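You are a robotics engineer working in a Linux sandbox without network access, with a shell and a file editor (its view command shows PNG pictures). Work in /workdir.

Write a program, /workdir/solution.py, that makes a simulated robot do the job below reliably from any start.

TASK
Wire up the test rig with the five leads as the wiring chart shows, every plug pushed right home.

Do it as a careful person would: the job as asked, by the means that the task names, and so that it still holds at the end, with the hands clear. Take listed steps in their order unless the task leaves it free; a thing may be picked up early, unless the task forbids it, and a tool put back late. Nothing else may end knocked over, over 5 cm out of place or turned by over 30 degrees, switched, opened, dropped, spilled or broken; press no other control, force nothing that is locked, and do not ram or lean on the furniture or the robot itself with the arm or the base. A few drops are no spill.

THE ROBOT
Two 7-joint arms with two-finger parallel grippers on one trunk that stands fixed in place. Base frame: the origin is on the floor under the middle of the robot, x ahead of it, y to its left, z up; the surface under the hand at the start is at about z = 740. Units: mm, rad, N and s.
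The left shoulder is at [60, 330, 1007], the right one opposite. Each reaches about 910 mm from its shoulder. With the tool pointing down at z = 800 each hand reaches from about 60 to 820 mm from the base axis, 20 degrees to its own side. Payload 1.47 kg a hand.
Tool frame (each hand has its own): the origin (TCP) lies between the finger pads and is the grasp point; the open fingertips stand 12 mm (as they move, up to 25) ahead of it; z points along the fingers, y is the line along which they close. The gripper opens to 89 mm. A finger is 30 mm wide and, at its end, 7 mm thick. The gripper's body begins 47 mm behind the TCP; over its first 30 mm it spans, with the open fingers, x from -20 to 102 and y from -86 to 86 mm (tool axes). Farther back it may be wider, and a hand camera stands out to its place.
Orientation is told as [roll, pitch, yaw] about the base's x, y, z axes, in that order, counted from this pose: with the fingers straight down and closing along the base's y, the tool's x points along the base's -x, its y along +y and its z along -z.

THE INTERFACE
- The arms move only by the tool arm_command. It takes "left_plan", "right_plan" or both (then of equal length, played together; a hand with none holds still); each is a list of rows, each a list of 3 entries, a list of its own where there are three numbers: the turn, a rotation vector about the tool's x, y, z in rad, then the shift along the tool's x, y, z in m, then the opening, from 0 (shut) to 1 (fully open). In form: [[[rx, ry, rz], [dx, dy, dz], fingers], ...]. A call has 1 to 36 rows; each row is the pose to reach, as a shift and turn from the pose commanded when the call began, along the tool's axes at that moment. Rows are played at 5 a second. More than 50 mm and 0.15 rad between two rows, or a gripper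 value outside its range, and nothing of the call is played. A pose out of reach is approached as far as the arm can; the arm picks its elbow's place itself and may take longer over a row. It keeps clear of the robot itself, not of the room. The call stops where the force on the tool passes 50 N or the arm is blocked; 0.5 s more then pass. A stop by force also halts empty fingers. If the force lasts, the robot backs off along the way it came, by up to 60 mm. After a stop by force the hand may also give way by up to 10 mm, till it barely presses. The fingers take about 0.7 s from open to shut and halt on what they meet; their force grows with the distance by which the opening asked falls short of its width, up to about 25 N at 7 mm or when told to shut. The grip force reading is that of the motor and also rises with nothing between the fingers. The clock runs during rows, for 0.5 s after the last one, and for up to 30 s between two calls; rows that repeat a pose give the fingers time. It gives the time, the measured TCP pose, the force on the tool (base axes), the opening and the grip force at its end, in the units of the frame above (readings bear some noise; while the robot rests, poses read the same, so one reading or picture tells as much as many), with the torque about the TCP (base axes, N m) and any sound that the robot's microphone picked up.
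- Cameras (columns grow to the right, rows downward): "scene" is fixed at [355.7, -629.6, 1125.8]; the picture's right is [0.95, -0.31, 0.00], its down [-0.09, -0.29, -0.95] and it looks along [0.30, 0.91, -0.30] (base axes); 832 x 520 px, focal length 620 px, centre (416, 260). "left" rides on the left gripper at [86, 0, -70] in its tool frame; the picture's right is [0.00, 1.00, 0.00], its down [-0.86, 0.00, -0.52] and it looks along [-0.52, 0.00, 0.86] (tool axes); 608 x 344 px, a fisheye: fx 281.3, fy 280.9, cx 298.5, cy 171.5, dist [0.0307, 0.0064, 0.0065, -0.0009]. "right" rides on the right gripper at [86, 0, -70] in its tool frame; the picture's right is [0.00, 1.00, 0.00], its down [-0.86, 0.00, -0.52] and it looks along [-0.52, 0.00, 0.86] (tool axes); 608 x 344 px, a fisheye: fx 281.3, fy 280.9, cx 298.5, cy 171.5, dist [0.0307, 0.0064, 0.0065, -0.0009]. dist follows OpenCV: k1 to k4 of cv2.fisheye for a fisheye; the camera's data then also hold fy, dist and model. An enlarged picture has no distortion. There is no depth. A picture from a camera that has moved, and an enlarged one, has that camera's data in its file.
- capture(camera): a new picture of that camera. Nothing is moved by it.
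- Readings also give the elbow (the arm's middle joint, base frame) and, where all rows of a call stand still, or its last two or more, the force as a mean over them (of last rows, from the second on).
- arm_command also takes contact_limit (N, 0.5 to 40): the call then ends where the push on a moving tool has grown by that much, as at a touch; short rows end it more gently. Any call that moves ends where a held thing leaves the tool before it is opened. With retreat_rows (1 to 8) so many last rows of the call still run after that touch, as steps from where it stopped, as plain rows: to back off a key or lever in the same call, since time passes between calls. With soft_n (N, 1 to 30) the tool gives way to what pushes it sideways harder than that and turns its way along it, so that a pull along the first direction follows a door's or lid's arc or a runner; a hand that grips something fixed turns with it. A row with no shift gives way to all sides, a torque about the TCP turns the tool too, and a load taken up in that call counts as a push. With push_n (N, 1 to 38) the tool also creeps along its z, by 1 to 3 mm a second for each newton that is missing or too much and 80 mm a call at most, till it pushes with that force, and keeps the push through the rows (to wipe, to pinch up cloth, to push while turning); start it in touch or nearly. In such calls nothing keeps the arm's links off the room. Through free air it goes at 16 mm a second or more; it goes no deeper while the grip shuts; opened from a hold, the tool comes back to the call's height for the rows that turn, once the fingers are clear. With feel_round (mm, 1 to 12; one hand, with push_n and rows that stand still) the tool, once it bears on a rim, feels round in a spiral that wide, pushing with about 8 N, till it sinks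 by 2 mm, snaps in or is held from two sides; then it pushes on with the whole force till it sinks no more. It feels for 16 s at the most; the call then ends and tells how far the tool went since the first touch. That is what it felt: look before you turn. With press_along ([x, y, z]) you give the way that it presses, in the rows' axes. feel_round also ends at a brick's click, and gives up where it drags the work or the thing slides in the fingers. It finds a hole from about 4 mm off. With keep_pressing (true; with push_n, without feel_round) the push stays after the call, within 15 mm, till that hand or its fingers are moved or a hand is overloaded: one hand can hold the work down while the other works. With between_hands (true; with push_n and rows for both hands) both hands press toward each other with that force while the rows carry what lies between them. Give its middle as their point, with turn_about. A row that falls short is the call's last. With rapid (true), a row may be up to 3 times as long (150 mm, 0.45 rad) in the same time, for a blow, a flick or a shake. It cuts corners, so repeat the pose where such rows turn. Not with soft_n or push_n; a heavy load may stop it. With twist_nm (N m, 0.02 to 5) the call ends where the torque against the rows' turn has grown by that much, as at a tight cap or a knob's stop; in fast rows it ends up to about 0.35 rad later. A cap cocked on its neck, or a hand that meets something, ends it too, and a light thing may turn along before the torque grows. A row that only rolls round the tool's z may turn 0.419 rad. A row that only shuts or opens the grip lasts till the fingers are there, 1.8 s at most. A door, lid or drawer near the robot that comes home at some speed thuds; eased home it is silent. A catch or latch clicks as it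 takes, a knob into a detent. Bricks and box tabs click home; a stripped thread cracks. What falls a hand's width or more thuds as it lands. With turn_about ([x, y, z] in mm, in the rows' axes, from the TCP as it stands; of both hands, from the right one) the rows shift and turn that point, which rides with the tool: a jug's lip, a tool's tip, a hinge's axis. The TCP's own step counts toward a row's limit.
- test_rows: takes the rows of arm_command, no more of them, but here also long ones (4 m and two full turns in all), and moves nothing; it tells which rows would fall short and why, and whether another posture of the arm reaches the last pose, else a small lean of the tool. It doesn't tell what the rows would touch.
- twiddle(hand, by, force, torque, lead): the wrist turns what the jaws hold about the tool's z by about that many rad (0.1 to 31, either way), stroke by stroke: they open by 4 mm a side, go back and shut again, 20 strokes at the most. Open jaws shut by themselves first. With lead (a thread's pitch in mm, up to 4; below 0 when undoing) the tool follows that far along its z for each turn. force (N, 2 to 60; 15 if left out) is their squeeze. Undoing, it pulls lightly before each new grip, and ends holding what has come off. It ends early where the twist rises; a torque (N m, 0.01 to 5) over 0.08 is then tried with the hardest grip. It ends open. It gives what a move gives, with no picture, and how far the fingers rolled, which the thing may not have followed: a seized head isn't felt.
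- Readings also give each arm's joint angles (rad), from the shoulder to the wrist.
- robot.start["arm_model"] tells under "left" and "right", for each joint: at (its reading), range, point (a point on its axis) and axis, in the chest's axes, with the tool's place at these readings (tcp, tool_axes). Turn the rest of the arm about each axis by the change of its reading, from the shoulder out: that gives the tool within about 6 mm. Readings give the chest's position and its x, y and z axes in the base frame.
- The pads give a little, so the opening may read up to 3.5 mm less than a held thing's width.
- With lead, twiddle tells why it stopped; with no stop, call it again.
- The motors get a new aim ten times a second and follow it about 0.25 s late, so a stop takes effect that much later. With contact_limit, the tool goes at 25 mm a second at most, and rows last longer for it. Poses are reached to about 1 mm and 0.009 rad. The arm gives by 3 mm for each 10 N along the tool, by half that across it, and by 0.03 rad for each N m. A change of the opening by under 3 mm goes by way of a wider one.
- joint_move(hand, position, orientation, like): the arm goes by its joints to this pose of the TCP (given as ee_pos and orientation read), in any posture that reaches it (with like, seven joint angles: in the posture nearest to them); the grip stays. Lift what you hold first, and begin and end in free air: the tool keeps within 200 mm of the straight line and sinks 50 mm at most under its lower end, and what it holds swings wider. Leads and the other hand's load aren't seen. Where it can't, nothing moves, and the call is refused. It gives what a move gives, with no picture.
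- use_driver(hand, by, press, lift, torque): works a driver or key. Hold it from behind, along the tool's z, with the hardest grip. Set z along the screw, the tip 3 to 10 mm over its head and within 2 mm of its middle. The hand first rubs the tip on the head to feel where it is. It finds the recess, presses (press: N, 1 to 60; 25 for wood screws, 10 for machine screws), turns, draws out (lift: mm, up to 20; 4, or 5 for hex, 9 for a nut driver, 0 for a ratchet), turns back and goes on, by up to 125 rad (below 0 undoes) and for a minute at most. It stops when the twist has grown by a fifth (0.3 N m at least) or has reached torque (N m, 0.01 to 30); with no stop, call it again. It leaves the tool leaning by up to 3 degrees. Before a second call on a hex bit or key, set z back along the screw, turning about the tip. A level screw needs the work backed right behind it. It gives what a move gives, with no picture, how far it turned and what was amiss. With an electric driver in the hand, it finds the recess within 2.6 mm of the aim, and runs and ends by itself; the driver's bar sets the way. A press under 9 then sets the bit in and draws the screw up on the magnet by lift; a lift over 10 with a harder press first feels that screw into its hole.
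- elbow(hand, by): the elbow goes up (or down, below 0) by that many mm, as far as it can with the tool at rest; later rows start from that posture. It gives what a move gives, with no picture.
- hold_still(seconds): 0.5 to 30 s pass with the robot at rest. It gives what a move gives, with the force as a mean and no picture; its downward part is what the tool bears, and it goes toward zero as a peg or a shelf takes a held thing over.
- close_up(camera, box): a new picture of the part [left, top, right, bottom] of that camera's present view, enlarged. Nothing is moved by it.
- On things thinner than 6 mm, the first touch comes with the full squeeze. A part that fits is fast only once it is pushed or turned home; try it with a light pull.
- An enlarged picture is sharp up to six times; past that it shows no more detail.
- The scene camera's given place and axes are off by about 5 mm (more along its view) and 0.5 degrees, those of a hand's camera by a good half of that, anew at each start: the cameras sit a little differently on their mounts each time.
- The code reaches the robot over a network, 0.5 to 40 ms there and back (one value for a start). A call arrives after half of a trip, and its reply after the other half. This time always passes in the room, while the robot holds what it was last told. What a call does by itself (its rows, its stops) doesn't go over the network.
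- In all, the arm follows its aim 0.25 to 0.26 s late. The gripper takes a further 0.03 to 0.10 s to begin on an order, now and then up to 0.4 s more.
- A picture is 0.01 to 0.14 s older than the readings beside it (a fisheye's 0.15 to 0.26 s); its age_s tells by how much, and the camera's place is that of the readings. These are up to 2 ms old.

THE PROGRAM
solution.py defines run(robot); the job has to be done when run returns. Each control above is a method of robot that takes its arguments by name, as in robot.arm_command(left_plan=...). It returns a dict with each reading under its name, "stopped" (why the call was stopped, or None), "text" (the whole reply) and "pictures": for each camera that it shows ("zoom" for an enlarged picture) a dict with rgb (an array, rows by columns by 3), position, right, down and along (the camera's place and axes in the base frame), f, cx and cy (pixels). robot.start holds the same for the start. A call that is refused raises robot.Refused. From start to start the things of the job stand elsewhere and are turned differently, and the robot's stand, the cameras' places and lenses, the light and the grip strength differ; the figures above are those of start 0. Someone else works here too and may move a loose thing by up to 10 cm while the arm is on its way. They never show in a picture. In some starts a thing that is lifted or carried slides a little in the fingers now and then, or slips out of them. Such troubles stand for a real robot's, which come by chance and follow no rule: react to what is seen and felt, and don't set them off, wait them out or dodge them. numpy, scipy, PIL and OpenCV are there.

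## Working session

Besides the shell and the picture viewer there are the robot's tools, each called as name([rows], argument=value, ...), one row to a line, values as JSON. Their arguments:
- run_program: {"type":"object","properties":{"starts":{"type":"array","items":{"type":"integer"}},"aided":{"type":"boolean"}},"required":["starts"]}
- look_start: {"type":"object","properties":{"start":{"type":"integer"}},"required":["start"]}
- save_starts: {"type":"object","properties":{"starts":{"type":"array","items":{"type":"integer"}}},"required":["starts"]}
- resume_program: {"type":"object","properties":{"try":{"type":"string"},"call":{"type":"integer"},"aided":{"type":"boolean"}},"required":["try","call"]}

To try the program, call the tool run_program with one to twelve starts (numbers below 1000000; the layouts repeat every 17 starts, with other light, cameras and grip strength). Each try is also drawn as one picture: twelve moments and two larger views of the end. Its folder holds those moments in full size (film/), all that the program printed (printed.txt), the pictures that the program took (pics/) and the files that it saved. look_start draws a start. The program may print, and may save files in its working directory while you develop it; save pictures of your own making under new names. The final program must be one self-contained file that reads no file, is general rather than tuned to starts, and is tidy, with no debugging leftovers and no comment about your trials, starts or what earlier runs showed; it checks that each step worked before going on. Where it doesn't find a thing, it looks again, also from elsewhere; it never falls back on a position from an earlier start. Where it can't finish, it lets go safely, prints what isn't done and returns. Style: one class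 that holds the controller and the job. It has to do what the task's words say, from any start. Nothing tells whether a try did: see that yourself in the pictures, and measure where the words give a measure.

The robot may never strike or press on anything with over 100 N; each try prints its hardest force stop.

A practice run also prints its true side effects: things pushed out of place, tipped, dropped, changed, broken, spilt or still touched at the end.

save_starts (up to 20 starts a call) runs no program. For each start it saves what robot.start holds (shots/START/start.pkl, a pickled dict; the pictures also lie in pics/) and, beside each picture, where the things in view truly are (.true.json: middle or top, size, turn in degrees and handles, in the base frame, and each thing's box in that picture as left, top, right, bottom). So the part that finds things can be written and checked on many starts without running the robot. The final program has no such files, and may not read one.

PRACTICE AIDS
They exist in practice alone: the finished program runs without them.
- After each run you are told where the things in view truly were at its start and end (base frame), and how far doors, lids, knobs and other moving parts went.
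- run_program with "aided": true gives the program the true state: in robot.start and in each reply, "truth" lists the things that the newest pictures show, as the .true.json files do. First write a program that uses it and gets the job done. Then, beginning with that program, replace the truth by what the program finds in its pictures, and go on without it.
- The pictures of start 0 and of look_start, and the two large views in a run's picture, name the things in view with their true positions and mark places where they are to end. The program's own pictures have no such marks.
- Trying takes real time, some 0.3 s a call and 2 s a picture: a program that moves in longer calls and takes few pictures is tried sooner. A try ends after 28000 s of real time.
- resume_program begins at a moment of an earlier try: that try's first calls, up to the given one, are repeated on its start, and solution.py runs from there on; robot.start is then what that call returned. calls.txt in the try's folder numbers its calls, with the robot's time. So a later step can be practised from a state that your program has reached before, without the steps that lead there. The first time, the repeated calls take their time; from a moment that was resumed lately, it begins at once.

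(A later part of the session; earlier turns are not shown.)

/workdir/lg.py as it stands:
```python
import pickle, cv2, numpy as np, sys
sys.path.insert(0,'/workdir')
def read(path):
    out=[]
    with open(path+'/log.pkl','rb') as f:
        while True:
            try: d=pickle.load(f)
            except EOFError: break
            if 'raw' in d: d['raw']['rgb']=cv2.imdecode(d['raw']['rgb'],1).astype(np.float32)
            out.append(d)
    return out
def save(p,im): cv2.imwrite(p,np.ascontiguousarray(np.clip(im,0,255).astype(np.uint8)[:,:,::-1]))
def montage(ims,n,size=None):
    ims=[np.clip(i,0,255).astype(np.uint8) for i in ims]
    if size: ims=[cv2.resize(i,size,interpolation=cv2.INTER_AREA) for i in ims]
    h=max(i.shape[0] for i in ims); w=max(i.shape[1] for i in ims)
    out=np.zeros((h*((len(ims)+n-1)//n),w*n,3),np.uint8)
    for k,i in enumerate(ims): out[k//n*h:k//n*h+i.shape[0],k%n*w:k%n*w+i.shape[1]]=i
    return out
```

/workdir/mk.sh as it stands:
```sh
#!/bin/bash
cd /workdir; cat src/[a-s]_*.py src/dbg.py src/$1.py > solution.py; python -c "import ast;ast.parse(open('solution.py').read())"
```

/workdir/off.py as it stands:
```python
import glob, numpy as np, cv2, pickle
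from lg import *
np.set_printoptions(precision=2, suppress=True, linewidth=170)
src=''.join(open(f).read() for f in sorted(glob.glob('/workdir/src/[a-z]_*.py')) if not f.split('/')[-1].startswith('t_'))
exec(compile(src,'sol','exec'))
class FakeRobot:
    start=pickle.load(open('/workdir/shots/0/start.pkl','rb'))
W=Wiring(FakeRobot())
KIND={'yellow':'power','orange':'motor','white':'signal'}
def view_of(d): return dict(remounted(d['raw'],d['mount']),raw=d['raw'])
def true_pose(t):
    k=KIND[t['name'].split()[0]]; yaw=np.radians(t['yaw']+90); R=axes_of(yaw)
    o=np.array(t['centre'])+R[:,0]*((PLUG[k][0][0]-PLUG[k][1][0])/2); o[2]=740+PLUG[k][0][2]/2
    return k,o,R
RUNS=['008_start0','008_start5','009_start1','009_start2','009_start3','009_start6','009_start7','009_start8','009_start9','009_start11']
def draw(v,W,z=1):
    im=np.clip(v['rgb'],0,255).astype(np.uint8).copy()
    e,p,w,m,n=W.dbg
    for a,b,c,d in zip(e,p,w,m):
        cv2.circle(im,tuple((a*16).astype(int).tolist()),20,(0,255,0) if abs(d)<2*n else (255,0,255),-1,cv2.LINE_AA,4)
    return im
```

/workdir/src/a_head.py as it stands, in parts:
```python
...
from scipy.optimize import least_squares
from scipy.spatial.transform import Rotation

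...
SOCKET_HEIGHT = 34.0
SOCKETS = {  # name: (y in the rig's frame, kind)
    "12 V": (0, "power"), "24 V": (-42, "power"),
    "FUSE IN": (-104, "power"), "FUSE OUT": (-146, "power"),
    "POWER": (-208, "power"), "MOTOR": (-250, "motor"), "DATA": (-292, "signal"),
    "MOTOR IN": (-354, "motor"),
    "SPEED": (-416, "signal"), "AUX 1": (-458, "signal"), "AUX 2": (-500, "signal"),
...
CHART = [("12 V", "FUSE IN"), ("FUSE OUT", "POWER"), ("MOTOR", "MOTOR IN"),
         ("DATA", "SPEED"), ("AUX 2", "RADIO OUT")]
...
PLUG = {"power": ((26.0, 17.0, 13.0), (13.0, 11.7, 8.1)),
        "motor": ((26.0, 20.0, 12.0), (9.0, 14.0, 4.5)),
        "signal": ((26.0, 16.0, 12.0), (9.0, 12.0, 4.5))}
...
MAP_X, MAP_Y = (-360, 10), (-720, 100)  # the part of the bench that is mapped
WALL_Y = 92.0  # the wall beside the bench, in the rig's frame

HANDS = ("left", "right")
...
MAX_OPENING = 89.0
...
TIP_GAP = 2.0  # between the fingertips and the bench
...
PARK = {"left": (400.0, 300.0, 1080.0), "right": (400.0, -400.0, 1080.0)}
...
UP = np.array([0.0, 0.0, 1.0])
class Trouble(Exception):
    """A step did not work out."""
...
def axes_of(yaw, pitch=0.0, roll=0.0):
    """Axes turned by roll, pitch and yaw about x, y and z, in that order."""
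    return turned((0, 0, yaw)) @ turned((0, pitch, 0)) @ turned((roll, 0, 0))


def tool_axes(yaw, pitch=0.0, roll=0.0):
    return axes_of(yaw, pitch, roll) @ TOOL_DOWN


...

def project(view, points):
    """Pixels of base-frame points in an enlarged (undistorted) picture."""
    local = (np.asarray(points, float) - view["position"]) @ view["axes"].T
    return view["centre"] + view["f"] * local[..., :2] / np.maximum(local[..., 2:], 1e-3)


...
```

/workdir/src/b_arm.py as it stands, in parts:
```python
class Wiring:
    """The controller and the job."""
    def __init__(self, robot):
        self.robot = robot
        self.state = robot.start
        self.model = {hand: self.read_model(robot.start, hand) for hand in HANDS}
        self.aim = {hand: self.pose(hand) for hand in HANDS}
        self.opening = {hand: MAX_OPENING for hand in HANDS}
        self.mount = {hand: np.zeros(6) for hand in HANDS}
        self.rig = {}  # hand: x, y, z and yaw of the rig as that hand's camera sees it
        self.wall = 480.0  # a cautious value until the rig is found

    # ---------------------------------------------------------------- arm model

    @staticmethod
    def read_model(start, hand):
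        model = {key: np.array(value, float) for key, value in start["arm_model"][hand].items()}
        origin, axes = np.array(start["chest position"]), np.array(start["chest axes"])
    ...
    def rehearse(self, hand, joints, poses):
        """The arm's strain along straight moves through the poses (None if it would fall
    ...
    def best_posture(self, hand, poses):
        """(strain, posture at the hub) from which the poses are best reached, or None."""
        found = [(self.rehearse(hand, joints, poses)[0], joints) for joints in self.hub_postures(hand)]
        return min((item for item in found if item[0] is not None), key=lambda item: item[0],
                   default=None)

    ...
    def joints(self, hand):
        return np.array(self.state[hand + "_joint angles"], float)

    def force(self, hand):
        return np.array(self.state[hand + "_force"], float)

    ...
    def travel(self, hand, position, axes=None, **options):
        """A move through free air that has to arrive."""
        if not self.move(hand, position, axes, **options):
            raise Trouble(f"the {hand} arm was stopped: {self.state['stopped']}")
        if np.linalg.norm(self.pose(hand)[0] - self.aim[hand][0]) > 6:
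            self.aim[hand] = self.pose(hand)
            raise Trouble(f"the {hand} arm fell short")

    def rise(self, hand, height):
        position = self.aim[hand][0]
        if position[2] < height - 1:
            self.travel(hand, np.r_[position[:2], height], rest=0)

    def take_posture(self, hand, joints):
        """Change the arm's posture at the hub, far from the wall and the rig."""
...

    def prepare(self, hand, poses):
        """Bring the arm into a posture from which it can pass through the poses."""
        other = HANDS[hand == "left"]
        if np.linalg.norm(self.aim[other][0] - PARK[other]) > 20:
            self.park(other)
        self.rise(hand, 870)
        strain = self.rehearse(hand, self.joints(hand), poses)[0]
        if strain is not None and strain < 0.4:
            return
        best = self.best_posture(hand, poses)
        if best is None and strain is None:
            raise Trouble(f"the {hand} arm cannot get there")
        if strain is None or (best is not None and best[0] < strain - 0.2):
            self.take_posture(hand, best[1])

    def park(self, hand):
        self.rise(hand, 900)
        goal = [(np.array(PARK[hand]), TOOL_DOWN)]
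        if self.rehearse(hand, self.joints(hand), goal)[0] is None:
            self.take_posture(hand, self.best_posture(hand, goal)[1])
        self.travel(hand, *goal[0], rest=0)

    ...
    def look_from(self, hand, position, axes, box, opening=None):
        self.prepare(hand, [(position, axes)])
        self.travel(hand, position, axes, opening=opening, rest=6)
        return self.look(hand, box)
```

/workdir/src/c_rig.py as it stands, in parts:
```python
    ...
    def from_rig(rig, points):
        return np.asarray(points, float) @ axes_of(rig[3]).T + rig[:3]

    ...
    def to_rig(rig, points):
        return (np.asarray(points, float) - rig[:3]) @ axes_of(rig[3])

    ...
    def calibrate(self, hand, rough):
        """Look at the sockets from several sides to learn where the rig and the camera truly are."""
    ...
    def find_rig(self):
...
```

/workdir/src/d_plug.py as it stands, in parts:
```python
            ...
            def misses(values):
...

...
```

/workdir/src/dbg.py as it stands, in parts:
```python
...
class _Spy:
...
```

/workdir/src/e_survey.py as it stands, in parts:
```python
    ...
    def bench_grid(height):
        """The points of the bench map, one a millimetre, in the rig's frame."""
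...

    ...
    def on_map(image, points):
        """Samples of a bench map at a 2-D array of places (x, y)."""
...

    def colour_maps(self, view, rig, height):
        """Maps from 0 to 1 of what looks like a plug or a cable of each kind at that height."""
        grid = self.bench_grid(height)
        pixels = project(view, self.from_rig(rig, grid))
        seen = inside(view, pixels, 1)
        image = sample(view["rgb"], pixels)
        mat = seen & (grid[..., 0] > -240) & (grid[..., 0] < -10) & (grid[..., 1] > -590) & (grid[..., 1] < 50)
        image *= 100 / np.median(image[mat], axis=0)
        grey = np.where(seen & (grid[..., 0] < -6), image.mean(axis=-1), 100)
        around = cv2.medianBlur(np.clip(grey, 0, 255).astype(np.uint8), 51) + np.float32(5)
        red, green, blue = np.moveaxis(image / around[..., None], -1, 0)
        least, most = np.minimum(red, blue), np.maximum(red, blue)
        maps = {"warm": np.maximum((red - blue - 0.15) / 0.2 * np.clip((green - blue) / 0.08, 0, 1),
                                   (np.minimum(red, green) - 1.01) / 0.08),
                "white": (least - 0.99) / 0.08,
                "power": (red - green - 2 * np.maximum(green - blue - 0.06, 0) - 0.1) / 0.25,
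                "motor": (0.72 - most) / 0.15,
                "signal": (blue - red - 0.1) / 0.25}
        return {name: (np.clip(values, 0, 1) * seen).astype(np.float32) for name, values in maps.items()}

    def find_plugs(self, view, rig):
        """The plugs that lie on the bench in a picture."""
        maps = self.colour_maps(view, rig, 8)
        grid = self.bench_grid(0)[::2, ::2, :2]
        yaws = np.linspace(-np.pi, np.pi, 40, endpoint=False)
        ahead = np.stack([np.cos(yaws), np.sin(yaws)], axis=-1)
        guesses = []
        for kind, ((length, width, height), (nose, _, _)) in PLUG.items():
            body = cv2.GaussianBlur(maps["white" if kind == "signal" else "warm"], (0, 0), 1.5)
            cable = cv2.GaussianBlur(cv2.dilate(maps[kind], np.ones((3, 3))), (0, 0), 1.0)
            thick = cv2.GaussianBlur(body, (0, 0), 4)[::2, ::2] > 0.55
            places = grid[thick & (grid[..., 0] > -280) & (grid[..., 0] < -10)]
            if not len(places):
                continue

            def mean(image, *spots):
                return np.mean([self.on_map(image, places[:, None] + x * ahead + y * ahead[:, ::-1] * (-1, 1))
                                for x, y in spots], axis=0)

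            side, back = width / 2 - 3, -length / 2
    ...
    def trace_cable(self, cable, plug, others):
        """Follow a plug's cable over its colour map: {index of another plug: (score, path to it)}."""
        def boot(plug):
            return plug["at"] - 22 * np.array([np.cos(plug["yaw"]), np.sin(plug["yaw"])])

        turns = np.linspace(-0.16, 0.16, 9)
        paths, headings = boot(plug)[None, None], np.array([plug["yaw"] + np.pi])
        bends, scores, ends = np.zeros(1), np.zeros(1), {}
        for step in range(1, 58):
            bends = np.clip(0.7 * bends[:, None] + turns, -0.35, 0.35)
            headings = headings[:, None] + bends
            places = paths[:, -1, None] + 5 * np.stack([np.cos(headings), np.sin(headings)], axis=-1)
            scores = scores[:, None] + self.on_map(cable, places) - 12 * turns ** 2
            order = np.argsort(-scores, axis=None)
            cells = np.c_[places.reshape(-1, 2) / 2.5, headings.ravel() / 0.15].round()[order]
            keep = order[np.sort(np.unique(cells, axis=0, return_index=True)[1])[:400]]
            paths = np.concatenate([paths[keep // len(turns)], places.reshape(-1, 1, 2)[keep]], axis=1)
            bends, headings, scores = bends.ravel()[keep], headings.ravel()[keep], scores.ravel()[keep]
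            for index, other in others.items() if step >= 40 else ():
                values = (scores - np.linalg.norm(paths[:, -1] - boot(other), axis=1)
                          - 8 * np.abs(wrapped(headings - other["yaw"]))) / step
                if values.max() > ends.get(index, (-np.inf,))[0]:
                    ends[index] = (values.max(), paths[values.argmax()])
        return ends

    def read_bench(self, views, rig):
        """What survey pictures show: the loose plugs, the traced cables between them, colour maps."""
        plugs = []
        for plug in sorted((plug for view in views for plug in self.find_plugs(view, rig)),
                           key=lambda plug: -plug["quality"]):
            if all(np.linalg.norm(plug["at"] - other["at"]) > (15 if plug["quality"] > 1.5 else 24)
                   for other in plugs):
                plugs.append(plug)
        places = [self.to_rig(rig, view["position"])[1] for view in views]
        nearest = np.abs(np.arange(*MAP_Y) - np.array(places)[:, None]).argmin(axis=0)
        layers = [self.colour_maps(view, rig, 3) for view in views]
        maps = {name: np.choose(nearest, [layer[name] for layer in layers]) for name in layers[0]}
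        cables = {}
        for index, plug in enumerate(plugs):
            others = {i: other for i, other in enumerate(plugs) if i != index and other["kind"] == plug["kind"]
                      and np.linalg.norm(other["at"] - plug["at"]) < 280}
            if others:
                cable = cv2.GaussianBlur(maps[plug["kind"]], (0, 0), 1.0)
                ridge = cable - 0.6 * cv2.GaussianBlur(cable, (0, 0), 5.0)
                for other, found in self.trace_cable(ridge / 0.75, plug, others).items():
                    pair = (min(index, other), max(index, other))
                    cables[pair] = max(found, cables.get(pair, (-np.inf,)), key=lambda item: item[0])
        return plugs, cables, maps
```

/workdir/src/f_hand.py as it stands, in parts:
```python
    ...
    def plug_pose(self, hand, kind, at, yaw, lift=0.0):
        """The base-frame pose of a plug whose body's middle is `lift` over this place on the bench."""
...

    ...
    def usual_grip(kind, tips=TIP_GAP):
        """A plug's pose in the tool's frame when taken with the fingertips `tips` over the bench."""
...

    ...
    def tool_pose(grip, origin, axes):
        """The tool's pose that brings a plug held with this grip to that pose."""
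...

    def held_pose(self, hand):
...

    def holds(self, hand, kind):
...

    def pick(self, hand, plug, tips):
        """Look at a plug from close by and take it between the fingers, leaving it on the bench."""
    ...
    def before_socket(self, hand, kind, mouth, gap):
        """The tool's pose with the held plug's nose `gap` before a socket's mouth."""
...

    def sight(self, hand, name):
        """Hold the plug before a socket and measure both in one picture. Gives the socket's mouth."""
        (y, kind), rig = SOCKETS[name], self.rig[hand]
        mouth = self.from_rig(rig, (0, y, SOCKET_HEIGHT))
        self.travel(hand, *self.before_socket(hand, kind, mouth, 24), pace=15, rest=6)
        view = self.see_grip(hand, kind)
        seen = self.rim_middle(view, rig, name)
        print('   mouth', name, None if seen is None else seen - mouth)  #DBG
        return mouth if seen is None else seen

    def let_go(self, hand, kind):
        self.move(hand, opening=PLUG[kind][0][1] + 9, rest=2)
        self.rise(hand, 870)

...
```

```bash
cd /workdir; python - <<'E'
s=open('/workdir/src/e_survey.py').read()
a=s.index('    def read_bench')
s=s[:a]+'''    # ---------------------------------------------------------------- surveying the bench

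    def survey(self):
        """Take the survey pictures that are missing or out of date."""
        rig = self.rig["left"]
        here = self.to_rig(rig, self.aim["left"][0])[1]
        for y in sorted(set(SURVEY_Y) - set(self.pictures), reverse=bool(here > SURVEY_Y[1])):
            self.make_room("left")
            position = self.from_rig(rig, (-146, y, 282))
            options = [tool_axes(rig[3] + yaw, 0.1) for yaw in (0, -0.15, 0.15, -0.3, 0.3)]
            axes = next((axes for axes in options if self.within_easy_reach("left", [(position, axes)])),
                        options[0])
            view = self.look_from("left", position, axes, (158, 0, 438, 280), MAX_OPENING)
            self.pictures[y] = {"view": view, "maps": self.colour_maps(view, rig, 3),
                                "plugs": self.find_plugs(view, rig, y)}

    def loose_plugs(self):
        plugs = []
        for plug in sorted((plug for picture in self.pictures.values() for plug in picture["plugs"]),
                           key=lambda plug: -plug["quality"]):
            room = sum(kind == plug["kind"] for name, (_, kind) in SOCKETS.items()
                       if name in USED and name not in self.wired)
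            if (sum(other["kind"] == plug["kind"] for other in plugs) < room
                    and all(np.linalg.norm(plug["at"] - other["at"]) > (15 if plug["quality"] > 1.5 else 24)
                            for other in plugs)):
                plugs.append(plug)
        return plugs

    def mosaic(self):
        """The colour maps of the survey pictures, joined."""
        layers = [picture["maps"] for picture in self.pictures.values()]
        best = np.argmax([picture["maps"]["seen"] * (1000 - np.abs(np.arange(*MAP_Y) - y))
                          for y, picture in self.pictures.items()], axis=0)
        return {kind: np.choose(best, [layer[kind] for layer in layers]) for kind in PLUG}

    def find_leads(self):
        """The leads that are not fully wired, each with its left and right end (None if unseen),
        its course over the bench and the leads that lie on it."""
        plugs, maps = dict(enumerate(self.loose_plugs())), self.mosaic()
        cables = []
        for index, plug in plugs.items():
            others = {i: other for i, other in plugs.items() if i != index and other["kind"] == plug["kind"]
                      and np.linalg.norm(other["at"] - plug["at"]) < 280}
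            if others:
                cable = cv2.GaussianBlur(maps[plug["kind"]], (0, 0), 1.0)
                ridge = (cable - 0.6 * cv2.GaussianBlur(cable, (0, 0), 5.0)) / 0.75
                cables += [(score, index, other, path)
                           for other, (score, path) in self.trace_cable(ridge, plug, others).items()]
        leads = []
        unwired = [SOCKETS[pair[0]][1] for pair in CHART if not self.wired & set(pair)]
        for score, first, second, path in sorted(cables, key=lambda cable: -cable[0]):
            if score > -0.5 and first in plugs and second in plugs and plugs[first]["kind"] in unwired:
                ends = [plugs.pop(first), plugs.pop(second)]
                unwired.remove(ends[0]["kind"])
                course = np.vstack([nose_tip(ends[0]), path, nose_tip(ends[1])])
                facing, across = heading(ends[0]["yaw"]) + heading(ends[1]["yaw"]), ends[0]["at"] - ends[1]["at"]
                if (facing[0] + 0.3) * across[1] < facing[1] * across[0]:
                    ends.reverse()
                leads.append({"kind": ends[0]["kind"], "ends": ends, "course": course, "pairs": None})
        for pair in CHART:
            if len(self.wired & set(pair)) == 1:
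                side = int(pair[1] in self.wired)
                ends = [None, None]
                ends[side] = {"kind": SOCKETS[pair[side]][1], "at": seat(pair[side]), "yaw": 0.0, "wired": True}
                near = [(np.linalg.norm(plug["at"] - ends[side]["at"]), index) for index, plug in plugs.items()
                        if plug["kind"] == ends[side]["kind"]]
                if near and min(near)[0] < 310:
                    ends[1 - side] = plugs.pop(min(near)[1])
                leads.append({"kind": ends[side]["kind"], "ends": ends, "course": None, "pairs": [pair]})
        for plug in plugs.values():
            if plug["kind"] in unwired:
                unwired.remove(plug["kind"])
                leads.append({"kind": plug["kind"], "ends": [plug, None], "course": None, "pairs": None})
        for lead in leads:
            lead["pairs"] = lead["pairs"] or [pair for pair in CHART if SOCKETS[pair[0]][1] == lead["kind"]
                                              and not self.wired & set(pair)]
            lead["under"] = []
        for first, second in itertools.combinations([lead for lead in leads if lead["course"] is not None], 2):
            upper = self.upper_lead(first, second, maps)
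            if upper is not None:
                (second if upper is first else first)["under"].append(upper)
        return leads

    def upper_lead(self, first, second, maps):
        """The one of two leads that lies on top at their crossing nearest to a plug, or None."""
        courses = [evenly(lead["course"]) for lead in (first, second)]
        offsets = courses[0][:, None] - courses[1]
        nearest = np.linalg.norm(offsets, axis=-1).argmin(axis=1)
        offset, along = offsets[np.arange(len(nearest)), nearest], np.gradient(courses[1], axis=0)[nearest]
        side = offset[:, 0] * along[:, 1] > offset[:, 1] * along[:, 0]
        crossings = np.flatnonzero((side[1:] != side[:-1]) & (np.linalg.norm(offset[1:], axis=1) < 2.5))
        verdicts = []
        for crossing in crossings:
            unbroken, from_tip = [], []
            for lead, course, index in zip((first, second), courses, (crossing, nearest[crossing])):
                from_tip.append(min(index, len(course) - index))
                colour = cv2.dilate(maps[lead["kind"]], np.ones((3, 3)))
                shown = self.on_map(colour, course[None, max(index - 6, 0):index + 7]).min()
                unbroken.append(0.5 if from_tip[-1] < 42 else shown - 0.001 * from_tip[-1])
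            verdicts.append((min(from_tip), unbroken[0] > unbroken[1]))
        return None if not verdicts else first if min(verdicts)[1] else second

'''
s=s.replace('''    def find_plugs(self, view, rig):
        """The plugs that lie on the bench in a picture."""''','''    def find_plugs(self, view, rig, y):
        """The plugs that lie on the bench in the part of it that the survey picture at y covers."""''')
s=s.replace('''        grid = self.bench_grid(0)[::2, ::2, :2]
''','''        grid = self.bench_grid(0)[::2, ::2, :2]
        wanted = ((grid[..., 0] > -275) & (grid[..., 0] < -18)
                  & (np.abs(np.clip(grid[..., 1], SURVEY_Y[-1], SURVEY_Y[0]) - y) < 125))
''').replace("places = grid[thick & (grid[..., 0] > -280) & (grid[..., 0] < -10)]","places = grid[thick & wanted]")
s=s.replace('''"signal": (blue - red - 0.1) / 0.25}''','''"signal": (blue - red - 0.1) / 0.25, "seen": 1}''')
s=s.replace('''            return plug["at"] - 22 * np.array([np.cos(plug["yaw"]), np.sin(plug["yaw"])])''','''            return plug["at"] - 22 * heading(plug["yaw"])''')
s=s.replace("5 * np.stack([np.cos(headings), np.sin(headings)], axis=-1)","5 * heading(headings)").replace("ahead = np.stack([np.cos(yaws), np.sin(yaws)], axis=-1)","ahead = heading(yaws)")
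s=s.replace('''            cells = np.c_[places.reshape(-1, 2) / 2.5, headings.ravel() / 0.15].round()[order]
            keep = order[np.sort(np.unique(cells, axis=0, return_index=True)[1])[:400]]''','''            cells = np.c_[places.reshape(-1, 2) / 2.5, headings.ravel() / 0.15].round() @ (1e6, 1e3, 1)
            keep = order[np.sort(np.unique(cells[order], return_index=True)[1])[:400]]''')
open('/workdir/src/e_survey.py','w').write(s)

s=open('/workdir/src/a_head.py').read()
s=s.replace('RIM = {','USED = [name for pair in CHART for name in pair]\nRIM = {')
s=s.replace('WALL_Y = 92.0','''SURVEY_Y = (-60, -275, -490)
SPAN = 165.0  # the widest spread of a lead's plugs at which the one on the bench stays put
CARRY = 70.0  # the height at which plugs are carried
WALL_Y = 92.0''')
s=s.replace('''def project(view''','''def heading(yaw):
    return np.stack([np.cos(yaw), np.sin(yaw)], axis=-1)


def nose_tip(plug):
    return plug["at"] + 24 * heading(plug["yaw"])


def seat(name):
    """Where the middle of a plug's body is when it is home in this socket."""
    return np.array([-13.0, SOCKETS[name][0]])


def evenly(course):
    """A course as points one millimetre apart."""
    lengths = np.r_[0, np.cumsum(np.linalg.norm(np.diff(course, axis=0), axis=1))]
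    return np.transpose([np.interp(np.arange(lengths[-1]), lengths, part) for part in course.T])


def from_loop(pair, places):
    """The distance of places from the loop of a lead wired to this pair; negative inside it."""
    left, right = (SOCKETS[name][0] for name in pair)
    radius = (left - right) / 2
    back = 160 - np.pi / 2 * radius
    places = np.asarray(places)
    return np.hypot(np.minimum(places[..., 0] + back, 0), places[..., 1] - (left + right) / 2) - radius


def project(view''',1)
open('/workdir/src/a_head.py','w').write(s)

s=open('/workdir/src/b_arm.py').read()
s=s.replace('''        self.wall = 480.0  # a cautious value until the rig is found
''','''        self.wall = 480.0  # a cautious value until the rig is found
        self.grip = None  # the held plug's pose in the tool's frame
        self.pictures = {}  # survey pictures that are up to date
        self.wired = set()  # sockets with a plug in them
        self.misses = []  # places where taking a plug failed
        self.detours = 0  # moves since the last plug went home
''')
a=s.index('    def prepare'); b=s.index('    def park')
s=s[:a]+'''    def make_room(self, hand):
        """Lift this hand clear of the bench and park the other one."""
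        other = HANDS[hand == "left"]
        if np.linalg.norm(self.aim[other][0] - PARK[other]) > 20:
            self.park(other)
        self.rise(hand, 870)

    def within_easy_reach(self, hand, poses):
        strain = self.rehearse(hand, self.joints(hand), poses)[0]
        return strain is not None and strain < 0.4

    def prepare(self, hand, poses):
        """Bring the arm into a posture from which it can pass through the poses."""
        self.make_room(hand)
        if self.within_easy_reach(hand, poses):
            return
        strain = self.rehearse(hand, self.joints(hand), poses)[0]
        best = self.best_posture(hand, poses)
        if best is None and strain is None:
            raise Trouble(f"the {hand} arm cannot get there")
        if strain is None or (best is not None and best[0] < strain - 0.2):
            self.take_posture(hand, best[1])

'''+s[b:]
open('/workdir/src/b_arm.py','w').write(s)

s=open('/workdir/src/f_hand.py').read()
a=s.index('    def let_go')
s=s[:a]+'''    def nose_from(self, hand, kind, mouth):
        """Where the held plug's tip is, seen from a socket's mouth along the rig's axes."""
        origin, axes = self.held_pose(hand)
        return (origin + axes[:, 0] * PLUG[kind][1][0] - mouth) @ axes_of(self.rig[hand][3])

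    def enter(self, hand, kind, mouth):
        """Feed the nose into the socket, making up for the arm's small errors. True once it is in."""
        across = axes_of(self.rig[hand][3]) * (0, 1, 1)
        aim = mouth
        for _ in range(5):
            for _ in range(3):
                self.carry(hand, kind, *self.before_socket(hand, kind, aim, 3), pace=8)
                error = across @ self.nose_from(hand, kind, mouth)
                if np.linalg.norm(error) < 1.2:
                    break
                aim = aim - 0.5 * error
            self.move(hand, *self.before_socket(hand, kind, aim, -4), pace=2.5, contact_limit=12)
            nose = self.nose_from(hand, kind, mouth)
            print('   enter', error, nose)  #DBG
            if nose[0] > 1.6:
                return True
            aim = aim - 0.6 * across @ nose
        return False

    def push_home(self, hand, kind, mouth):
        """Push the plug in to its stop. True if its catch was heard to take."""
        nose, heard = PLUG[kind][1][0], False
        for excess in (5, 8):
            self.move(hand, *self.before_socket(hand, kind, mouth, -nose - excess), pace=3, rest=2,
                      contact_limit=32)
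            heard = heard or "snap" in self.state["text"]
            print('   home', self.nose_from(hand, kind, mouth) - (nose, 0, 0), self.force(hand), heard)  #DBG
            if heard and self.nose_from(hand, kind, mouth)[0] > nose - 1.2 and self.force(hand)[0] < -10:
                break
        eased = self.nose_from(hand, kind, mouth)[0] + 0.5
        self.move(hand, *self.before_socket(hand, kind, mouth, -eased))
        return heard

    def insert(self, hand, name):
        kind = SOCKETS[name][1]
        for _ in range(3):
            mouth = self.sight(hand, name)
            if self.enter(hand, kind, mouth) and self.push_home(hand, kind, mouth):
                self.wired.add(name)
                self.let_go(hand, kind)
                return
        raise Trouble(f"the plug did not go into {name}")

    def carry(self, hand, kind, position, axes, **options):
        self.travel(hand, position, axes, **options)
        if not self.holds(hand, kind):
            raise Trouble(f"the {kind} plug left the fingers")

    def lay_down(self, hand, kind, at, yaw):
        """Carry the held plug over a place and set it down there."""
        position, axes = self.tool_pose(self.grip, *self.plug_pose(hand, kind, at, yaw))
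        self.carry(hand, kind, position + CARRY * UP, axes, pace=25)
        self.move(hand, position + 0.5 * UP, pace=10, contact_limit=3)
        self.let_go(hand, kind)

    def let_go(self, hand, kind):
        self.move(hand, opening=PLUG[kind][0][1] + 10, rest=2)
        self.rise(hand, 870)

'''
s=s.replace("self.travel(hand, *self.before_socket(hand, kind, mouth, 24), pace=15, rest=6)","self.carry(hand, kind, *self.before_socket(hand, kind, mouth, 24), pace=15, rest=6)")
s=s.replace("        print('   mouth', name, None if seen is None else seen - mouth)  #DBG\n","        if seen is None or np.linalg.norm(seen - mouth) > 1: print('   mouth', name, None if seen is None else seen - mouth)  #DBG\n")
open('/workdir/src/f_hand.py','w').write(s)
E
cat > src/g_plan.py <<'E'
    # ---------------------------------------------------------------- planning

    def clearance(self, places, lead, leads):
        """The distance of places from the other leads, loose or wired."""
        distance = np.full(len(places), 100.0)
        for pair in CHART:
            if self.wired.issuperset(pair):
                distance = np.minimum(distance, from_loop(pair, places))
        for other in leads:
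            if other is not lead:
                points = [end["at"] + (0, side) for end in other["ends"] if end for side in (-8, 8)]
                if other["course"] is not None:
                    points.extend(evenly(other["course"])[::4])
                distance = np.minimum(distance, cdist(places, points).min(axis=1))
        return distance

    def first_steps(self, lead, leads, pair, resting=None):
        """Plan how to walk a lead, plug by plug, into a pair of sockets, or else to a resting
        place whose cost `resting` gives. Returns [(cost in all, side, goal)], the best first."""
        ends = lead["ends"]
        spots = np.array(list(itertools.product(range(-195, -50, 20), range(-590, 11, 20))), float)
        nodes = np.vstack([spots, [seat(name) for name in pair], [end["at"] for end in ends]])
        count = len(spots)
        clear = self.clearance(spots, lead, leads)
        landing = np.full((2, len(nodes)), np.inf)
        for side in (0, 1):
            landing[side, :count] = (1 + 5 * np.clip(1 - clear / 32, 0, 2) + np.clip(0.3 - clear / 160, 0, 0.3)
                                     + 0.0005 * np.linalg.norm(spots - seat(pair[side]), axis=1))
            landing[side, count + side] = 1 if resting is None else np.inf
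        apart = nodes[:, None] - nodes
        spread = np.linalg.norm(apart, axis=-1)
        shape = np.where((apart[..., 1] >= 44) & (spread <= SPAN),
                         0.3 * np.clip((spread - 110) / 55, 0, 1) ** 2 + 0.2 * (apart[..., 0] / 150) ** 2
                         + 0.01 * np.maximum(60 - apart[..., 1], 0), np.inf)
        now = [count + side + (0 if "wired" in ends[side] else 2) for side in (0, 1)]
        to_go = np.full(shape.shape, np.inf)
        if resting is None:
            to_go[count, count + 1] = 0
        else:
            left, right = np.nonzero(np.isfinite(shape))
            to_go[left, right] = resting(nodes[left], nodes[right])
        for _ in range(7):
            by_left = np.tile((landing[0][:, None] + shape + to_go).min(axis=0), (len(nodes), 1))
            by_left[count] = np.inf
            to_go = np.minimum(to_go, by_left)
            by_right = np.tile((landing[1] + shape + to_go).min(axis=1)[:, None], len(nodes))
            by_right[:, count + 1] = np.inf
            to_go = np.minimum(to_go, by_right)
        totals = [landing[0] + (shape + to_go)[:, now[1]], landing[1] + (shape + to_go)[now[0]]]
        steps = [(total + self.awkwardness(ends[side], lead, leads), side, spots[node] if node < count else pair[side])
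                 for side in (0, 1) if "wired" not in ends[side]
                 for node, total in enumerate(totals[side]) if np.isfinite(total)]
        return sorted(steps, key=lambda step: step[0])

    def awkwardness(self, plug, lead, leads):
        """How much better it is to begin with a lead's other plug."""
        return 0.02 * max(26 - self.clearance(plug["at"][None], lead, leads)[0], 0) + self.failures(plug)

    def failures(self, plug):
        return sum(np.linalg.norm(plug["at"] - place) < 12 for place in self.misses)

    def resting_cost(self, lead, leads, favoured, pair):
        """A cost function for the places where a lead may wait while `favoured` is wired to a pair."""
        taken = np.zeros((MAP_X[1] - MAP_X[0], MAP_Y[1] - MAP_Y[0]), np.float32)
        for other in sorted(leads, key=lambda other: other is favoured):
            if other is not lead and other["course"] is not None:
                corners = [np.int32(other["course"][:, ::-1] - (MAP_Y[0], MAP_X[0]))]
                weight = 6 if other is favoured else 2.5
                cv2.polylines(cv2.fillPoly(taken, corners, weight), corners, True, weight, 28)
        still_open = [other for other in CHART if not self.wired.issuperset(other)]

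        def cost(left, right):
            radius = (left[:, 1] - right[:, 1]) / 2
            bend = (left[:, 0] + right[:, 0]) / 2 - 147 + np.pi / 2 * radius
            points = [np.c_[end[:, 0] + part * (bend - end[:, 0]), end[:, 1]]
                      for end in (left, right) for part in (-0.2, 0.2, 0.6, 1)]
            points += [np.c_[bend, right[:, 1] + radius] + radius[:, None] * heading(np.pi + turn)
                       for turn in (-0.8, 0, 0.8)]
            total = self.on_map(taken, points).max(axis=0) + 0.005 * np.abs(left[:, 0] - right[:, 0])
            for end in (left, right):
                total += 6 * (from_loop(pair, end) < COVER + 6)
                total += 1.2 * np.any([from_loop(other, end) < COVER + 6 for other in still_open
                                       if other not in lead["pairs"]], axis=0)
            return total + 0.005 * np.min([np.abs(left[:, 1] + right[:, 1] - (seat(a) + seat(b))[1]) / 2
                                           for a, b in lead["pairs"]], axis=0)

        return cost

    @staticmethod
    def in_the_way(lead, leads, pair):
        """The leads to move before this one is wired to a pair, the topmost first: those that lie
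        on it, and those whose plugs its loop would cover."""
        order, seen = [], []

        def visit(other):
            if not any(other is known for known in seen):
                seen.append(other)
                for upper in other["under"]:
                    visit(upper)
                order.append(other)

        for other in leads:
            covered = any(end and "wired" not in end and from_loop(pair, end["at"]) < COVER
                          for end in other["ends"])
            if other is not lead and (covered or any(other is upper for upper in lead["under"])):
                visit(other)
        return [other for other in order if other["course"] is not None]

    def choices(self, leads):
        """[(lead, its possible next steps)] for the jobs that are open, the most promising first."""
        found = []
        for lead in leads:
            for pair in lead["pairs"] if all(lead["ends"]) else ():
                plans = [(lead, self.first_steps(lead, leads, pair))]
                half_wired = lead["course"] is None
                if not half_wired and self.detours < 14:
                    plans = [(other, self.first_steps(other, leads, other["pairs"][0],
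                                                      self.resting_cost(other, leads, lead, pair)))
                             for other in self.in_the_way(lead, leads, pair)] + plans
                if all(steps for _, steps in plans):
                    cost = sum(steps[0][0] for _, steps in plans) + 2 * len(plans) - 100 * half_wired
                    found.append((cost, *plans[0], pair, len(plans)))
        found.sort(key=lambda item: item[0])
        print('  jobs', [(round(float(f[0]), 1), f[3][0], f[4]) for f in found[:4]])  #DBG
        return [(item[1], item[2]) for item in found]

    def route(self, hand, plug, goal, yaw, via=None):
        """The tool's poses for taking a plug to a socket or to a place on the bench."""
        kind = plug["kind"]
        lift = SOCKET_HEIGHT - 6 if isinstance(goal, str) else 0
        at = seat(goal) if isinstance(goal, str) else goal
        stops = [(plug["at"], plug["yaw"], 110), (plug["at"], plug["yaw"], 0), (plug["at"], plug["yaw"], CARRY)]
        stops += [] if via is None else [(via, yaw, CARRY)]
        stops += [(at - (35 if lift else 0, 0), yaw, CARRY), (at, yaw, lift), (at, yaw, 110)]
        return [self.tool_pose(self.usual_grip(kind), *self.plug_pose(hand, kind, *stop)) for stop in stops]

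    def able_hand(self, plug, goal, yaw, via=None):
        """The hand that can take a plug there, or None."""
        for hand in HANDS if plug["at"][1] > -480 else HANDS[::-1]:
            if self.best_posture(hand, self.route(hand, plug, goal, yaw, via)) is not None:
                return hand
        return None

    def graspable(self, plug):
        return self.failures(plug) < 3 and any(
            self.best_posture(hand, self.route(hand, plug, plug["at"], plug["yaw"])[:2]) is not None
            for hand in HANDS)

    def next_move(self, leads):
        """(lead, plug, hand, goal, yaw, via) of the best move that an arm can make, or None."""
        for lead, steps in self.choices(leads):
            free = [side for side in (0, 1) if "wired" not in lead["ends"][side]]
            able = [side for side in free if self.graspable(lead["ends"][side])]
            if len(able) == 1 and len(free) == 2:
                move = self.dragging_move(lead, leads, able[0])
                if move:
                    return move
            for _, side, goal in [step for step in steps if step[1] in able][:15]:
                plug = lead["ends"][side]
                for yaw in [0.0] if isinstance(goal, str) else [0.0, plug["yaw"] / 3, plug["yaw"] * 2 / 3]:
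                    hand = self.able_hand(plug, goal, yaw)
                    if hand:
                        return lead, plug, hand, goal, yaw, None
        for lead in leads:
            if not all(lead["ends"]) and lead["ends"][0] and "wired" not in lead["ends"][0]:
                move = self.dragging_move(lead, leads, 0)
                if move:
                    return move
        return None

    def dragging_move(self, lead, leads, side):
        """A move of one plug that draws the other, which cannot be taken, out into the open."""
        plug, other = lead["ends"][side], lead["ends"][1 - side]
        stuck = other["at"] if other else plug["at"] - 150 * heading(plug["yaw"])
        way = np.array([-130.0, np.clip(stuck[1] + (200 if side == 0 else -200), -480, -100)]) - stuck
        way /= np.linalg.norm(way)
        via = np.clip(stuck + 245 * way, (-200, -590), (-60, 0))
        spots = np.array([stuck + 155 * way + shift for shift in itertools.product((-40, -20, 0, 20, 40), repeat=2)])
        spots = np.clip(spots, (-195, -590), (-55, 10))
        cost = np.linalg.norm(spots - stuck - 155 * way, axis=1) / 8 - np.minimum(self.clearance(spots, lead, leads), 35)
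        for goal in spots[np.argsort(cost)[:4]]:
            hand = self.able_hand(plug, goal, 0.0, via)
            if hand:
                return lead, plug, hand, goal, 0.0, via
        return None

    # ---------------------------------------------------------------- the job

    def make_move(self, leads, lead, plug, hand, goal, yaw, via):
        """Take a plug and put it into a socket or on another place of the bench."""
        kind = plug["kind"]
        touched = [end["at"][1] for end in lead["ends"] if end] + ([] if via is None else [via[1]])
        touched.append((seat(goal) if isinstance(goal, str) else goal)[1])
        for y in list(self.pictures):
            if min(touched) - 170 < y < max(touched) + 170:
                del self.pictures[y]
        self.prepare(hand, self.route(hand, plug, goal, yaw, via))
        try:
            self.pick(hand, plug, TIP_GAP if self.failures(plug) == 0 else 5.5)
        except Trouble:
            self.misses.append(plug["at"])
            raise
        self.carry(hand, kind, self.aim[hand][0] + CARRY * UP, None, pace=20, rest=0)
        if via is not None:
            self.carry(hand, kind, *self.tool_pose(self.grip, *self.plug_pose(hand, kind, via, yaw, CARRY)), pace=20)
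        if not isinstance(goal, str):
            self.lay_down(hand, kind, goal, yaw)
            return
        try:
            self.carry(hand, kind, *self.tool_pose(self.grip, *self.plug_pose(hand, kind, seat(goal) - (35, 0), 0.0, CARRY)),
                       pace=25, rest=0)
            self.insert(hand, goal)
            self.detours = 0
        except Trouble:
            if self.holds(hand, kind):
                self.move(hand, *self.tool_pose(self.grip, *self.plug_pose(hand, kind, seat(goal) - (35, 0), 0.0, 30)), pace=8)
                self.lay_down(hand, kind, seat(goal) - (60, 0), 0.0)
            raise

    def wire_up(self):
        self.find_rig()
        if not self.calibrate("right", self.rig["left"]):
            raise Trouble("the right camera did not find the sockets")
        for _ in range(60):
            if self.wired.issuperset(USED):
                break
            hand = "left"
            try:
                self.survey()
                leads = self.find_leads()
                print('t', self.state['t'], ' '.join(l['kind'][0] + ''.join('(?)' if not e else '(W)' if 'wired' in e else '(%d,%d,%d)' % (*e['at'], np.degrees(e['yaw'])) for e in l['ends']) + ''.join('<' + u['kind'][0] for u in l['under']) for l in leads))  #DBG
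                move = self.next_move(leads)
                if move is None:
                    raise RuntimeError("no move")
                hand = move[2]
                print(' MOVE', hand, move[1]['kind'], move[1]['at'].round(), '->', move[3], move[4], move[5])  #DBG
                self.detours += 1
                self.make_move(leads, *move)
            except Trouble as trouble:
                print("Trying again:", trouble)
                self.pictures.clear()
                self.move(hand, opening=max(self.state[hand + "_opening"] + 10, 26), rest=2)
        for hand in HANDS:
            self.park(hand)
E
python - <<'E'
s=open('/workdir/src/a_head.py').read()
s=s.replace('from scipy.spatial.transform','from scipy.spatial.distance import cdist\nfrom scipy.spatial.transform').replace('CARRY = 70.0','COVER = 22.0  # a plug nearer than this to a wired loop is hard to take\nCARRY = 70.0')
open('/workdir/src/a_head.py','w').write(s)
E
cat > src/t_run.py <<'E'

def run(robot):
    spy = _Spy(robot); w = Wiring(spy); spy.owner = w
    w.wire_up()
E
cat > t8.py <<'E'
from off import *
import time
for r in RUNS:
    L=[d for d in read('runs/'+r) if d['note']=='survey']; t0=time.time(); rig=L[0]['rig']
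    W.rig={'left':rig,'right':rig}; W.wall=rig[1]+92; W.pictures={}
    for d,ys in zip(L,((-60,-275),(-490,))):
        v=view_of(d)
        for y in ys: W.pictures[y]={'view':v,'maps':W.colour_maps(v,rig,3),'plugs':W.find_plugs(v,rig,y)}
    W.pictures[-490]['plugs']+=W.find_plugs(v,rig,-275); W.pictures[-275]['maps']=W.pictures[-60]['maps']
    t1=time.time();leads=W.find_leads();t2=time.time()
    print(r,' '.join(l['kind'][0] + ''.join('(?)' if not e else '(%d,%d,%d)' % (*e['at'], np.degrees(e['yaw'])) for e in l['ends']) + ''.join('<' + u['kind'][0] for u in l['under']) for l in leads))
    m=W.next_move(leads); print('  ',m[1]['at'],m[2:],f'{t1-t0:.1f} {t2-t1:.1f} {time.time()-t2:.1f}')
E
python t8.py
```

```text
008_start0 p(-111,-389,25)(-83,-447,25) s(-55,-272,-31)(-89,-326,-31) p(-66,-10,6)(-59,-74,6) s(-63,-554,16)(-45,-616,16) m(-58,-112,-2)(-60,-176,-2)
  jobs [(4.0, 'AUX 2', 1), (8.9, 'DATA', 2), (9.4, '12 V', 2), (12.2, 'MOTOR', 2)]
   [ -63.8  -554.97] ('right', 'AUX 2', 0.0, None) 4.2 0.4 1.2
008_start5 p(-150,-95,4)(-145,-160,5) p(-43,-355,-13)(-58,-417,-13) s(-127,-256,5)(-120,-320,6) s(-128,-403,-26)(-157,-461,-26)<p m(-63,-122,-2)(-66,-186,-2)<p
  jobs [(11.9, 'AUX 2', 1), (14.3, 'AUX 2', 2), (14.6, '12 V', 3), (14.7, 'FUSE OUT', 3)]
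   [-120.62 -320.03] ('left', array([-115., -370.]), 0.0, None) 9.5 0.6 1.4
009_start1 p(-120,20,27)(-90,-36,27) p(-108,-370,28)(-77,-426,28) s(-124,-526,20)(-101,-586,20) s(-139,-236,29)(-106,-291,30) m(-93,-113,10)(-82,-176,9)
  jobs [(4.1, 'AUX 2', 1), (9.3, '12 V', 2), (10.1, 'MOTOR', 2), (10.9, 'DATA', 2)]
   [-124.5  -526.88] ('right', 'AUX 2', 0.0, None) 5.4 0.4 1.1
009_start2 s(-61,-534,0)(-60,-598,0) p(-94,-390,-12)(-107,-451,-13) s(-91,-284,3)(-92,-344,7) p(-47,45,-16)(-65,-16,-16) m(-130,-140,19)(-109,-200,19)
  jobs [(4.0, 'AUX 2', 1), (4.2, '12 V', 1), (8.9, 'DATA', 2), (11.3, 'FUSE OUT', 2)]
   [ -61.7  -534.84] ('right', 'AUX 2', 0.0, None) 4.9 0.5 1.3
009_start3 p(-114,-395,18)(-93,-456,18) s(-149,-467,16)(-132,-528,15)<p s(-42,-260,-23)(-68,-319,-24) p(-115,17,-9)(-126,-45,-9) m(-63,-144,-21)(-86,-204,-20)
  jobs [(4.3, '12 V', 1), (9.7, 'DATA', 2), (10.5, 'AUX 2', 2), (11.4, 'MOTOR', 2)]
   [-126.33  -45.45] ('left', array([-86.63, -96.82]), 0.0, array([-133.29, -226.58])) 6.3 0.5 1.3
009_start6 s(-88,-477,11)(-76,-539,11) p(-121,-7,25)(-97,-60,29) p(-125,-367,11)(-113,-429,11) s(-45,-134,3)(-42,-198,3)<m m(-99,-120,-14)(-130,-183,-19)<p
  jobs [(4.1, 'AUX 2', 1), (10.8, 'MOTOR', 2), (11.0, 'DATA', 2), (13.7, '12 V', 3)]
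   [ -76.16 -539.92] ('right', 'RADIO OUT', 0.0, None) 7.0 0.5 1.4
009_start7 s(-40,-183,-10)(-51,-246,-10)<m p(-118,-366,-20)(-140,-426,-20) s(-64,-452,-8)(-73,-516,-8) p(-80,-16,27)(-50,-73,28) m(-150,-130,13)(-136,-192,13)
  jobs [(4.0, '12 V', 1), (4.0, 'AUX 2', 1), (10.5, 'DATA', 2), (16.4, 'DATA', 3)]
   [-80.74 -16.42] ('left', '12 V', 0.0, None) 7.8 0.5 1.3
009_start8 s(-123,-514,-33)(-159,-568,-33) p(-119,-357,-30)(-152,-412,-30) s(-51,-192,-17)(-70,-253,-17) m(-119,-108,-11)(-132,-171,-11) p(-44,42,-28)(-74,-13,-28)
  jobs [(4.2, 'AUX 2', 1), (9.3, '12 V', 2), (9.5, 'DATA', 2), (11.7, 'DATA', 2)]
   [-159.58 -568.28] ('right', 'RADIO OUT', 0.0, None) 6.3 0.5 1.2
009_start9 s(-61,-499,-25)(-88,-557,-24) p(-111,-383,-5)(-117,-447,-5) s(-111,-271,-29)(-143,-328,-28)<m p(-102,22,-24)(-128,-36,-24) m(-157,-220,-21)(-179,-274,-21)
  jobs [(4.0, 'AUX 2', 1), (4.3, '12 V', 1), (6.4, 'FUSE OUT', 1), (8.8, 'FUSE OUT', 1)]
   [ -88.95 -557.97] ('right', 'RADIO OUT', 0.0, None) 8.4 0.5 1.1
009_start11 s(-88,-540,-20)(-111,-600,-20) p(-144,-392,27)(-114,-449,27) p(-108,14,-23)(-133,-44,-22) s(-73,-291,-4)(-78,-355,-4)<m m(-151,-217,-20)(-173,-277,-20)
  jobs [(4.2, 'AUX 2', 1), (4.3, '12 V', 1), (6.4, 'FUSE OUT', 1), (8.5, 'DATA', 2)]
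   [ -88.99 -540.36] ('right', 'AUX 2', 0.0, None) 6.2 0.5 1.1
```

```bash
cd /workdir; python - <<'E'
s=open('/workdir/src/e_survey.py').read()
a=s.index('        for lead in leads:\n            lead["pairs"] = lead["pairs"] or'); b=s.index('        for first, second in itertools.combinations')
s=s[:a]+'''        for kind in PLUG:
            pairs = [pair for pair in CHART if SOCKETS[pair[0]][1] == kind and not self.wired & set(pair)]
            loose = sorted((lead for lead in leads if lead["kind"] == kind and not lead["pairs"]),
                           key=lambda lead: -lead["ends"][0]["at"][1])
            for index, lead in enumerate(loose):
                lead["pairs"] = pairs[index:index + 1] if len(loose) == len(pairs) else pairs
        for lead in leads:
            lead["under"] = []
'''+s[b:]
open('/workdir/src/e_survey.py','w').write(s)
E
./mk.sh t_run; grep -c "" solution.py
```

```text
1242
```

run_program(starts=[1], aided=true)

```text
start 1: the program ran to its end; ended at 742 s after 407 calls; force stops 0; side effects: none; picture: runs/014_start1/film.png
truly, at the start (base frame, mm): red power lead middle [471.0, 366.0, 743.0]; yellow power plug middle [534.0, 435.0, 746.0], turned -62.0 degrees; yellow power plug middle [564.0, 379.0, 746.0], turned -62.0 degrees; red power lead middle [484.0, -26.0, 743.0]; yellow power plug middle [546.0, 44.0, 746.0], turned -62.0 degrees; yellow power plug middle [577.0, -12.0, 746.0], turned -61.0 degrees; black motor lead middle [480.0, 253.0, 743.0]; orange motor plug middle [559.0, 299.0, 746.0], turned -80.0 degrees; orange motor plug middle [570.0, 236.0, 746.0], turned -80.0 degrees; blue signal lead middle [455.0, 106.0, 743.0]; white signal plug middle [513.0, 177.0, 746.0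], turned -60.0 degrees; white signal plug middle [546.0, 122.0, 746.0], turned -60.0 degrees; blue signal lead middle [459.0, -174.0, 743.0]; white signal plug middle [528.0, -114.0, 746.0], turned -69.0 degrees; white signal plug middle [551.0, -173.0, 746.0], turned -69.0 degrees
truly, at the end (base frame, mm): red power lead middle [558.0, 359.0, 764.0]; yellow power plug middle [644.0, 411.0, 774.0], turned -90.0 degrees; yellow power plug middle [644.0, 307.0, 774.0], turned -90.0 degrees; red power lead middle [556.0, 234.0, 766.0]; yellow power plug middle [643.0, 265.0, 774.0], turned -90.0 degrees; yellow power plug middle [644.0, 203.0, 774.0], turned -90.0 degrees; black motor lead middle [557.0, 109.0, 768.0]; orange motor plug middle [641.0, 161.0, 774.0], turned -90.0 degrees; orange motor plug middle [641.0, 57.0, 775.0], turned -91.0 degrees; blue signal lead middle [574.0, 52.0, 784.0]; white signal plug middle [641.0, 119.0, 774.0], turned -92.0 degrees; white signal plug middle [642.0, -5.0, 774.0], turned -90.0 degrees; blue signal lead middle [556.0, -120.0, 765.0]; white signal plug middle [642.0, -89.0, 774.0], turned -90.0 degrees; white signal plug middle [642.0, -151.0, 774.0], turned -90.0 degrees; drone camera middle [465.0, -460.0, 751.0], turned -180.0 degrees
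,-257,-31)
  jobs [(-97.0, 'FUSE OUT', 1), (5.2, 'DATA', 1), (9.9, 'MOTOR', 2)]
 MOVE left power [ -55. -257.] -> POWER 0.0 None
   grip power [-0.3   0.35 -0.12] [ 1.23  1.33 -0.4 ] 0.97
   enter [-0.   -0.01 -0.38] [2.59 0.64 0.29]
      > 498.0 arm_command ['heard: snap']
   home [-0.43  0.41  0.49] [-20.1   1.1   6.6] True
t 511.0 s(-140,-237,30)(-108,-292,30) m(-187,-141,9)(-174,-210,2)
  jobs [(5.2, 'DATA', 1), (11.6, 'MOTOR', 2)]
 MOVE left signal [-108. -292.] -> [ -95. -350.] 0.0 None
t 547.5 s(-137,-238,41)(-93,-350,2) m(-187,-141,9)(-174,-210,2)
  jobs [(4.1, 'DATA', 1), (10.1, 'MOTOR', 2)]
 MOVE left signal [-137. -239.] -> DATA 0.0 None
   grip signal [ 0.4   0.28 -0.23] [ 0.2   0.44 -0.07] 1.0
   enter [ 0.    0.33 -0.24] [ 2.25 -0.22 -0.14]
      > 568.1 arm_command ['heard: snap']
   home [ 0.08 -0.2  -0.28] [-12.1   2.2   4.5] True
t 578.7 m(-187,-141,9)(-174,-210,2) s(W)(-54,-371,-22)
  jobs [(-97.0, 'DATA', 1), (6.7, 'MOTOR', 1)]
 MOVE left signal [ -55. -371.] -> SPEED 0.0 None
   grip signal [-0.09  0.35 -0.16] [0.4  0.89 0.69] 0.96
   enter [ 0.    0.23 -0.54] [ 1.76 -0.67 -0.04]
      > 598.7 arm_command ['heard: snap']
   home [-0.58 -0.21 -0.25] [-9.1  4.   5.5] True
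   home [ 0.32 -0.23 -0.3 ] [-16.3   6.7   7.3] True
t 610.3 m(-187,-141,9)(-174,-210,2)
  jobs [(6.9, 'MOTOR', 1)]
 MOVE left motor [-188. -142.] -> [-175. -150.] 0.0 None
t 637.7 m(-174,-150,0)(-173,-210,-1)
  jobs [(5.8, 'MOTOR', 1)]
 MOVE left motor [-173. -210.] -> [-155. -310.] 0.0 None
      > 654.4 arm_command ['stopped in row 8 (left hand): the force on the tool changed ']
t 664.4 m(-178,-178,38)(-155,-309,-1)
  jobs [(4.4, 'MOTOR', 1)]
 MOVE left motor [-179. -178.] -> MOTOR 0.0 None
   grip motor [0.08 0.69 0.34] [-1.08  0.44  0.06] 0.95
   enter [0.   0.34 0.14] [ 1.64 -0.04  0.36]
      > 687.6 arm_command ['heard: snap']
   home [-0.42  0.43  0.27] [-13.9   2.9   5.9] True
t 699.9 m(W)(-113,-350,-57)
  jobs [(-96.3, 'MOTOR', 1)]
 MOVE left motor [-113. -351.] -> MOTOR IN 0.0 None
      > 718.2 arm_command ['stopped in row 7 (left hand): the force on the tool changed ']
   grip motor [0.   0.72 0.47] [  0.11 -14.95   0.86] 0.74
      > 729.4 arm_command ['stopped in row 4 (left hand): the force on the tool changed ']
   enter [ 0.    1.02 -0.59] [1.44 0.3  0.41]
   enter [ 0.    0.31 -0.87] [ 1.76 -0.03  0.13]
      > 733.3 arm_command ['heard: snap']
   home [-1.35 -0.19 -0.18] [-15.4   1.1   5.9] True
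   home [-1.29 -0.26 -0.32] [-24.9   3.2   9.2] True
```

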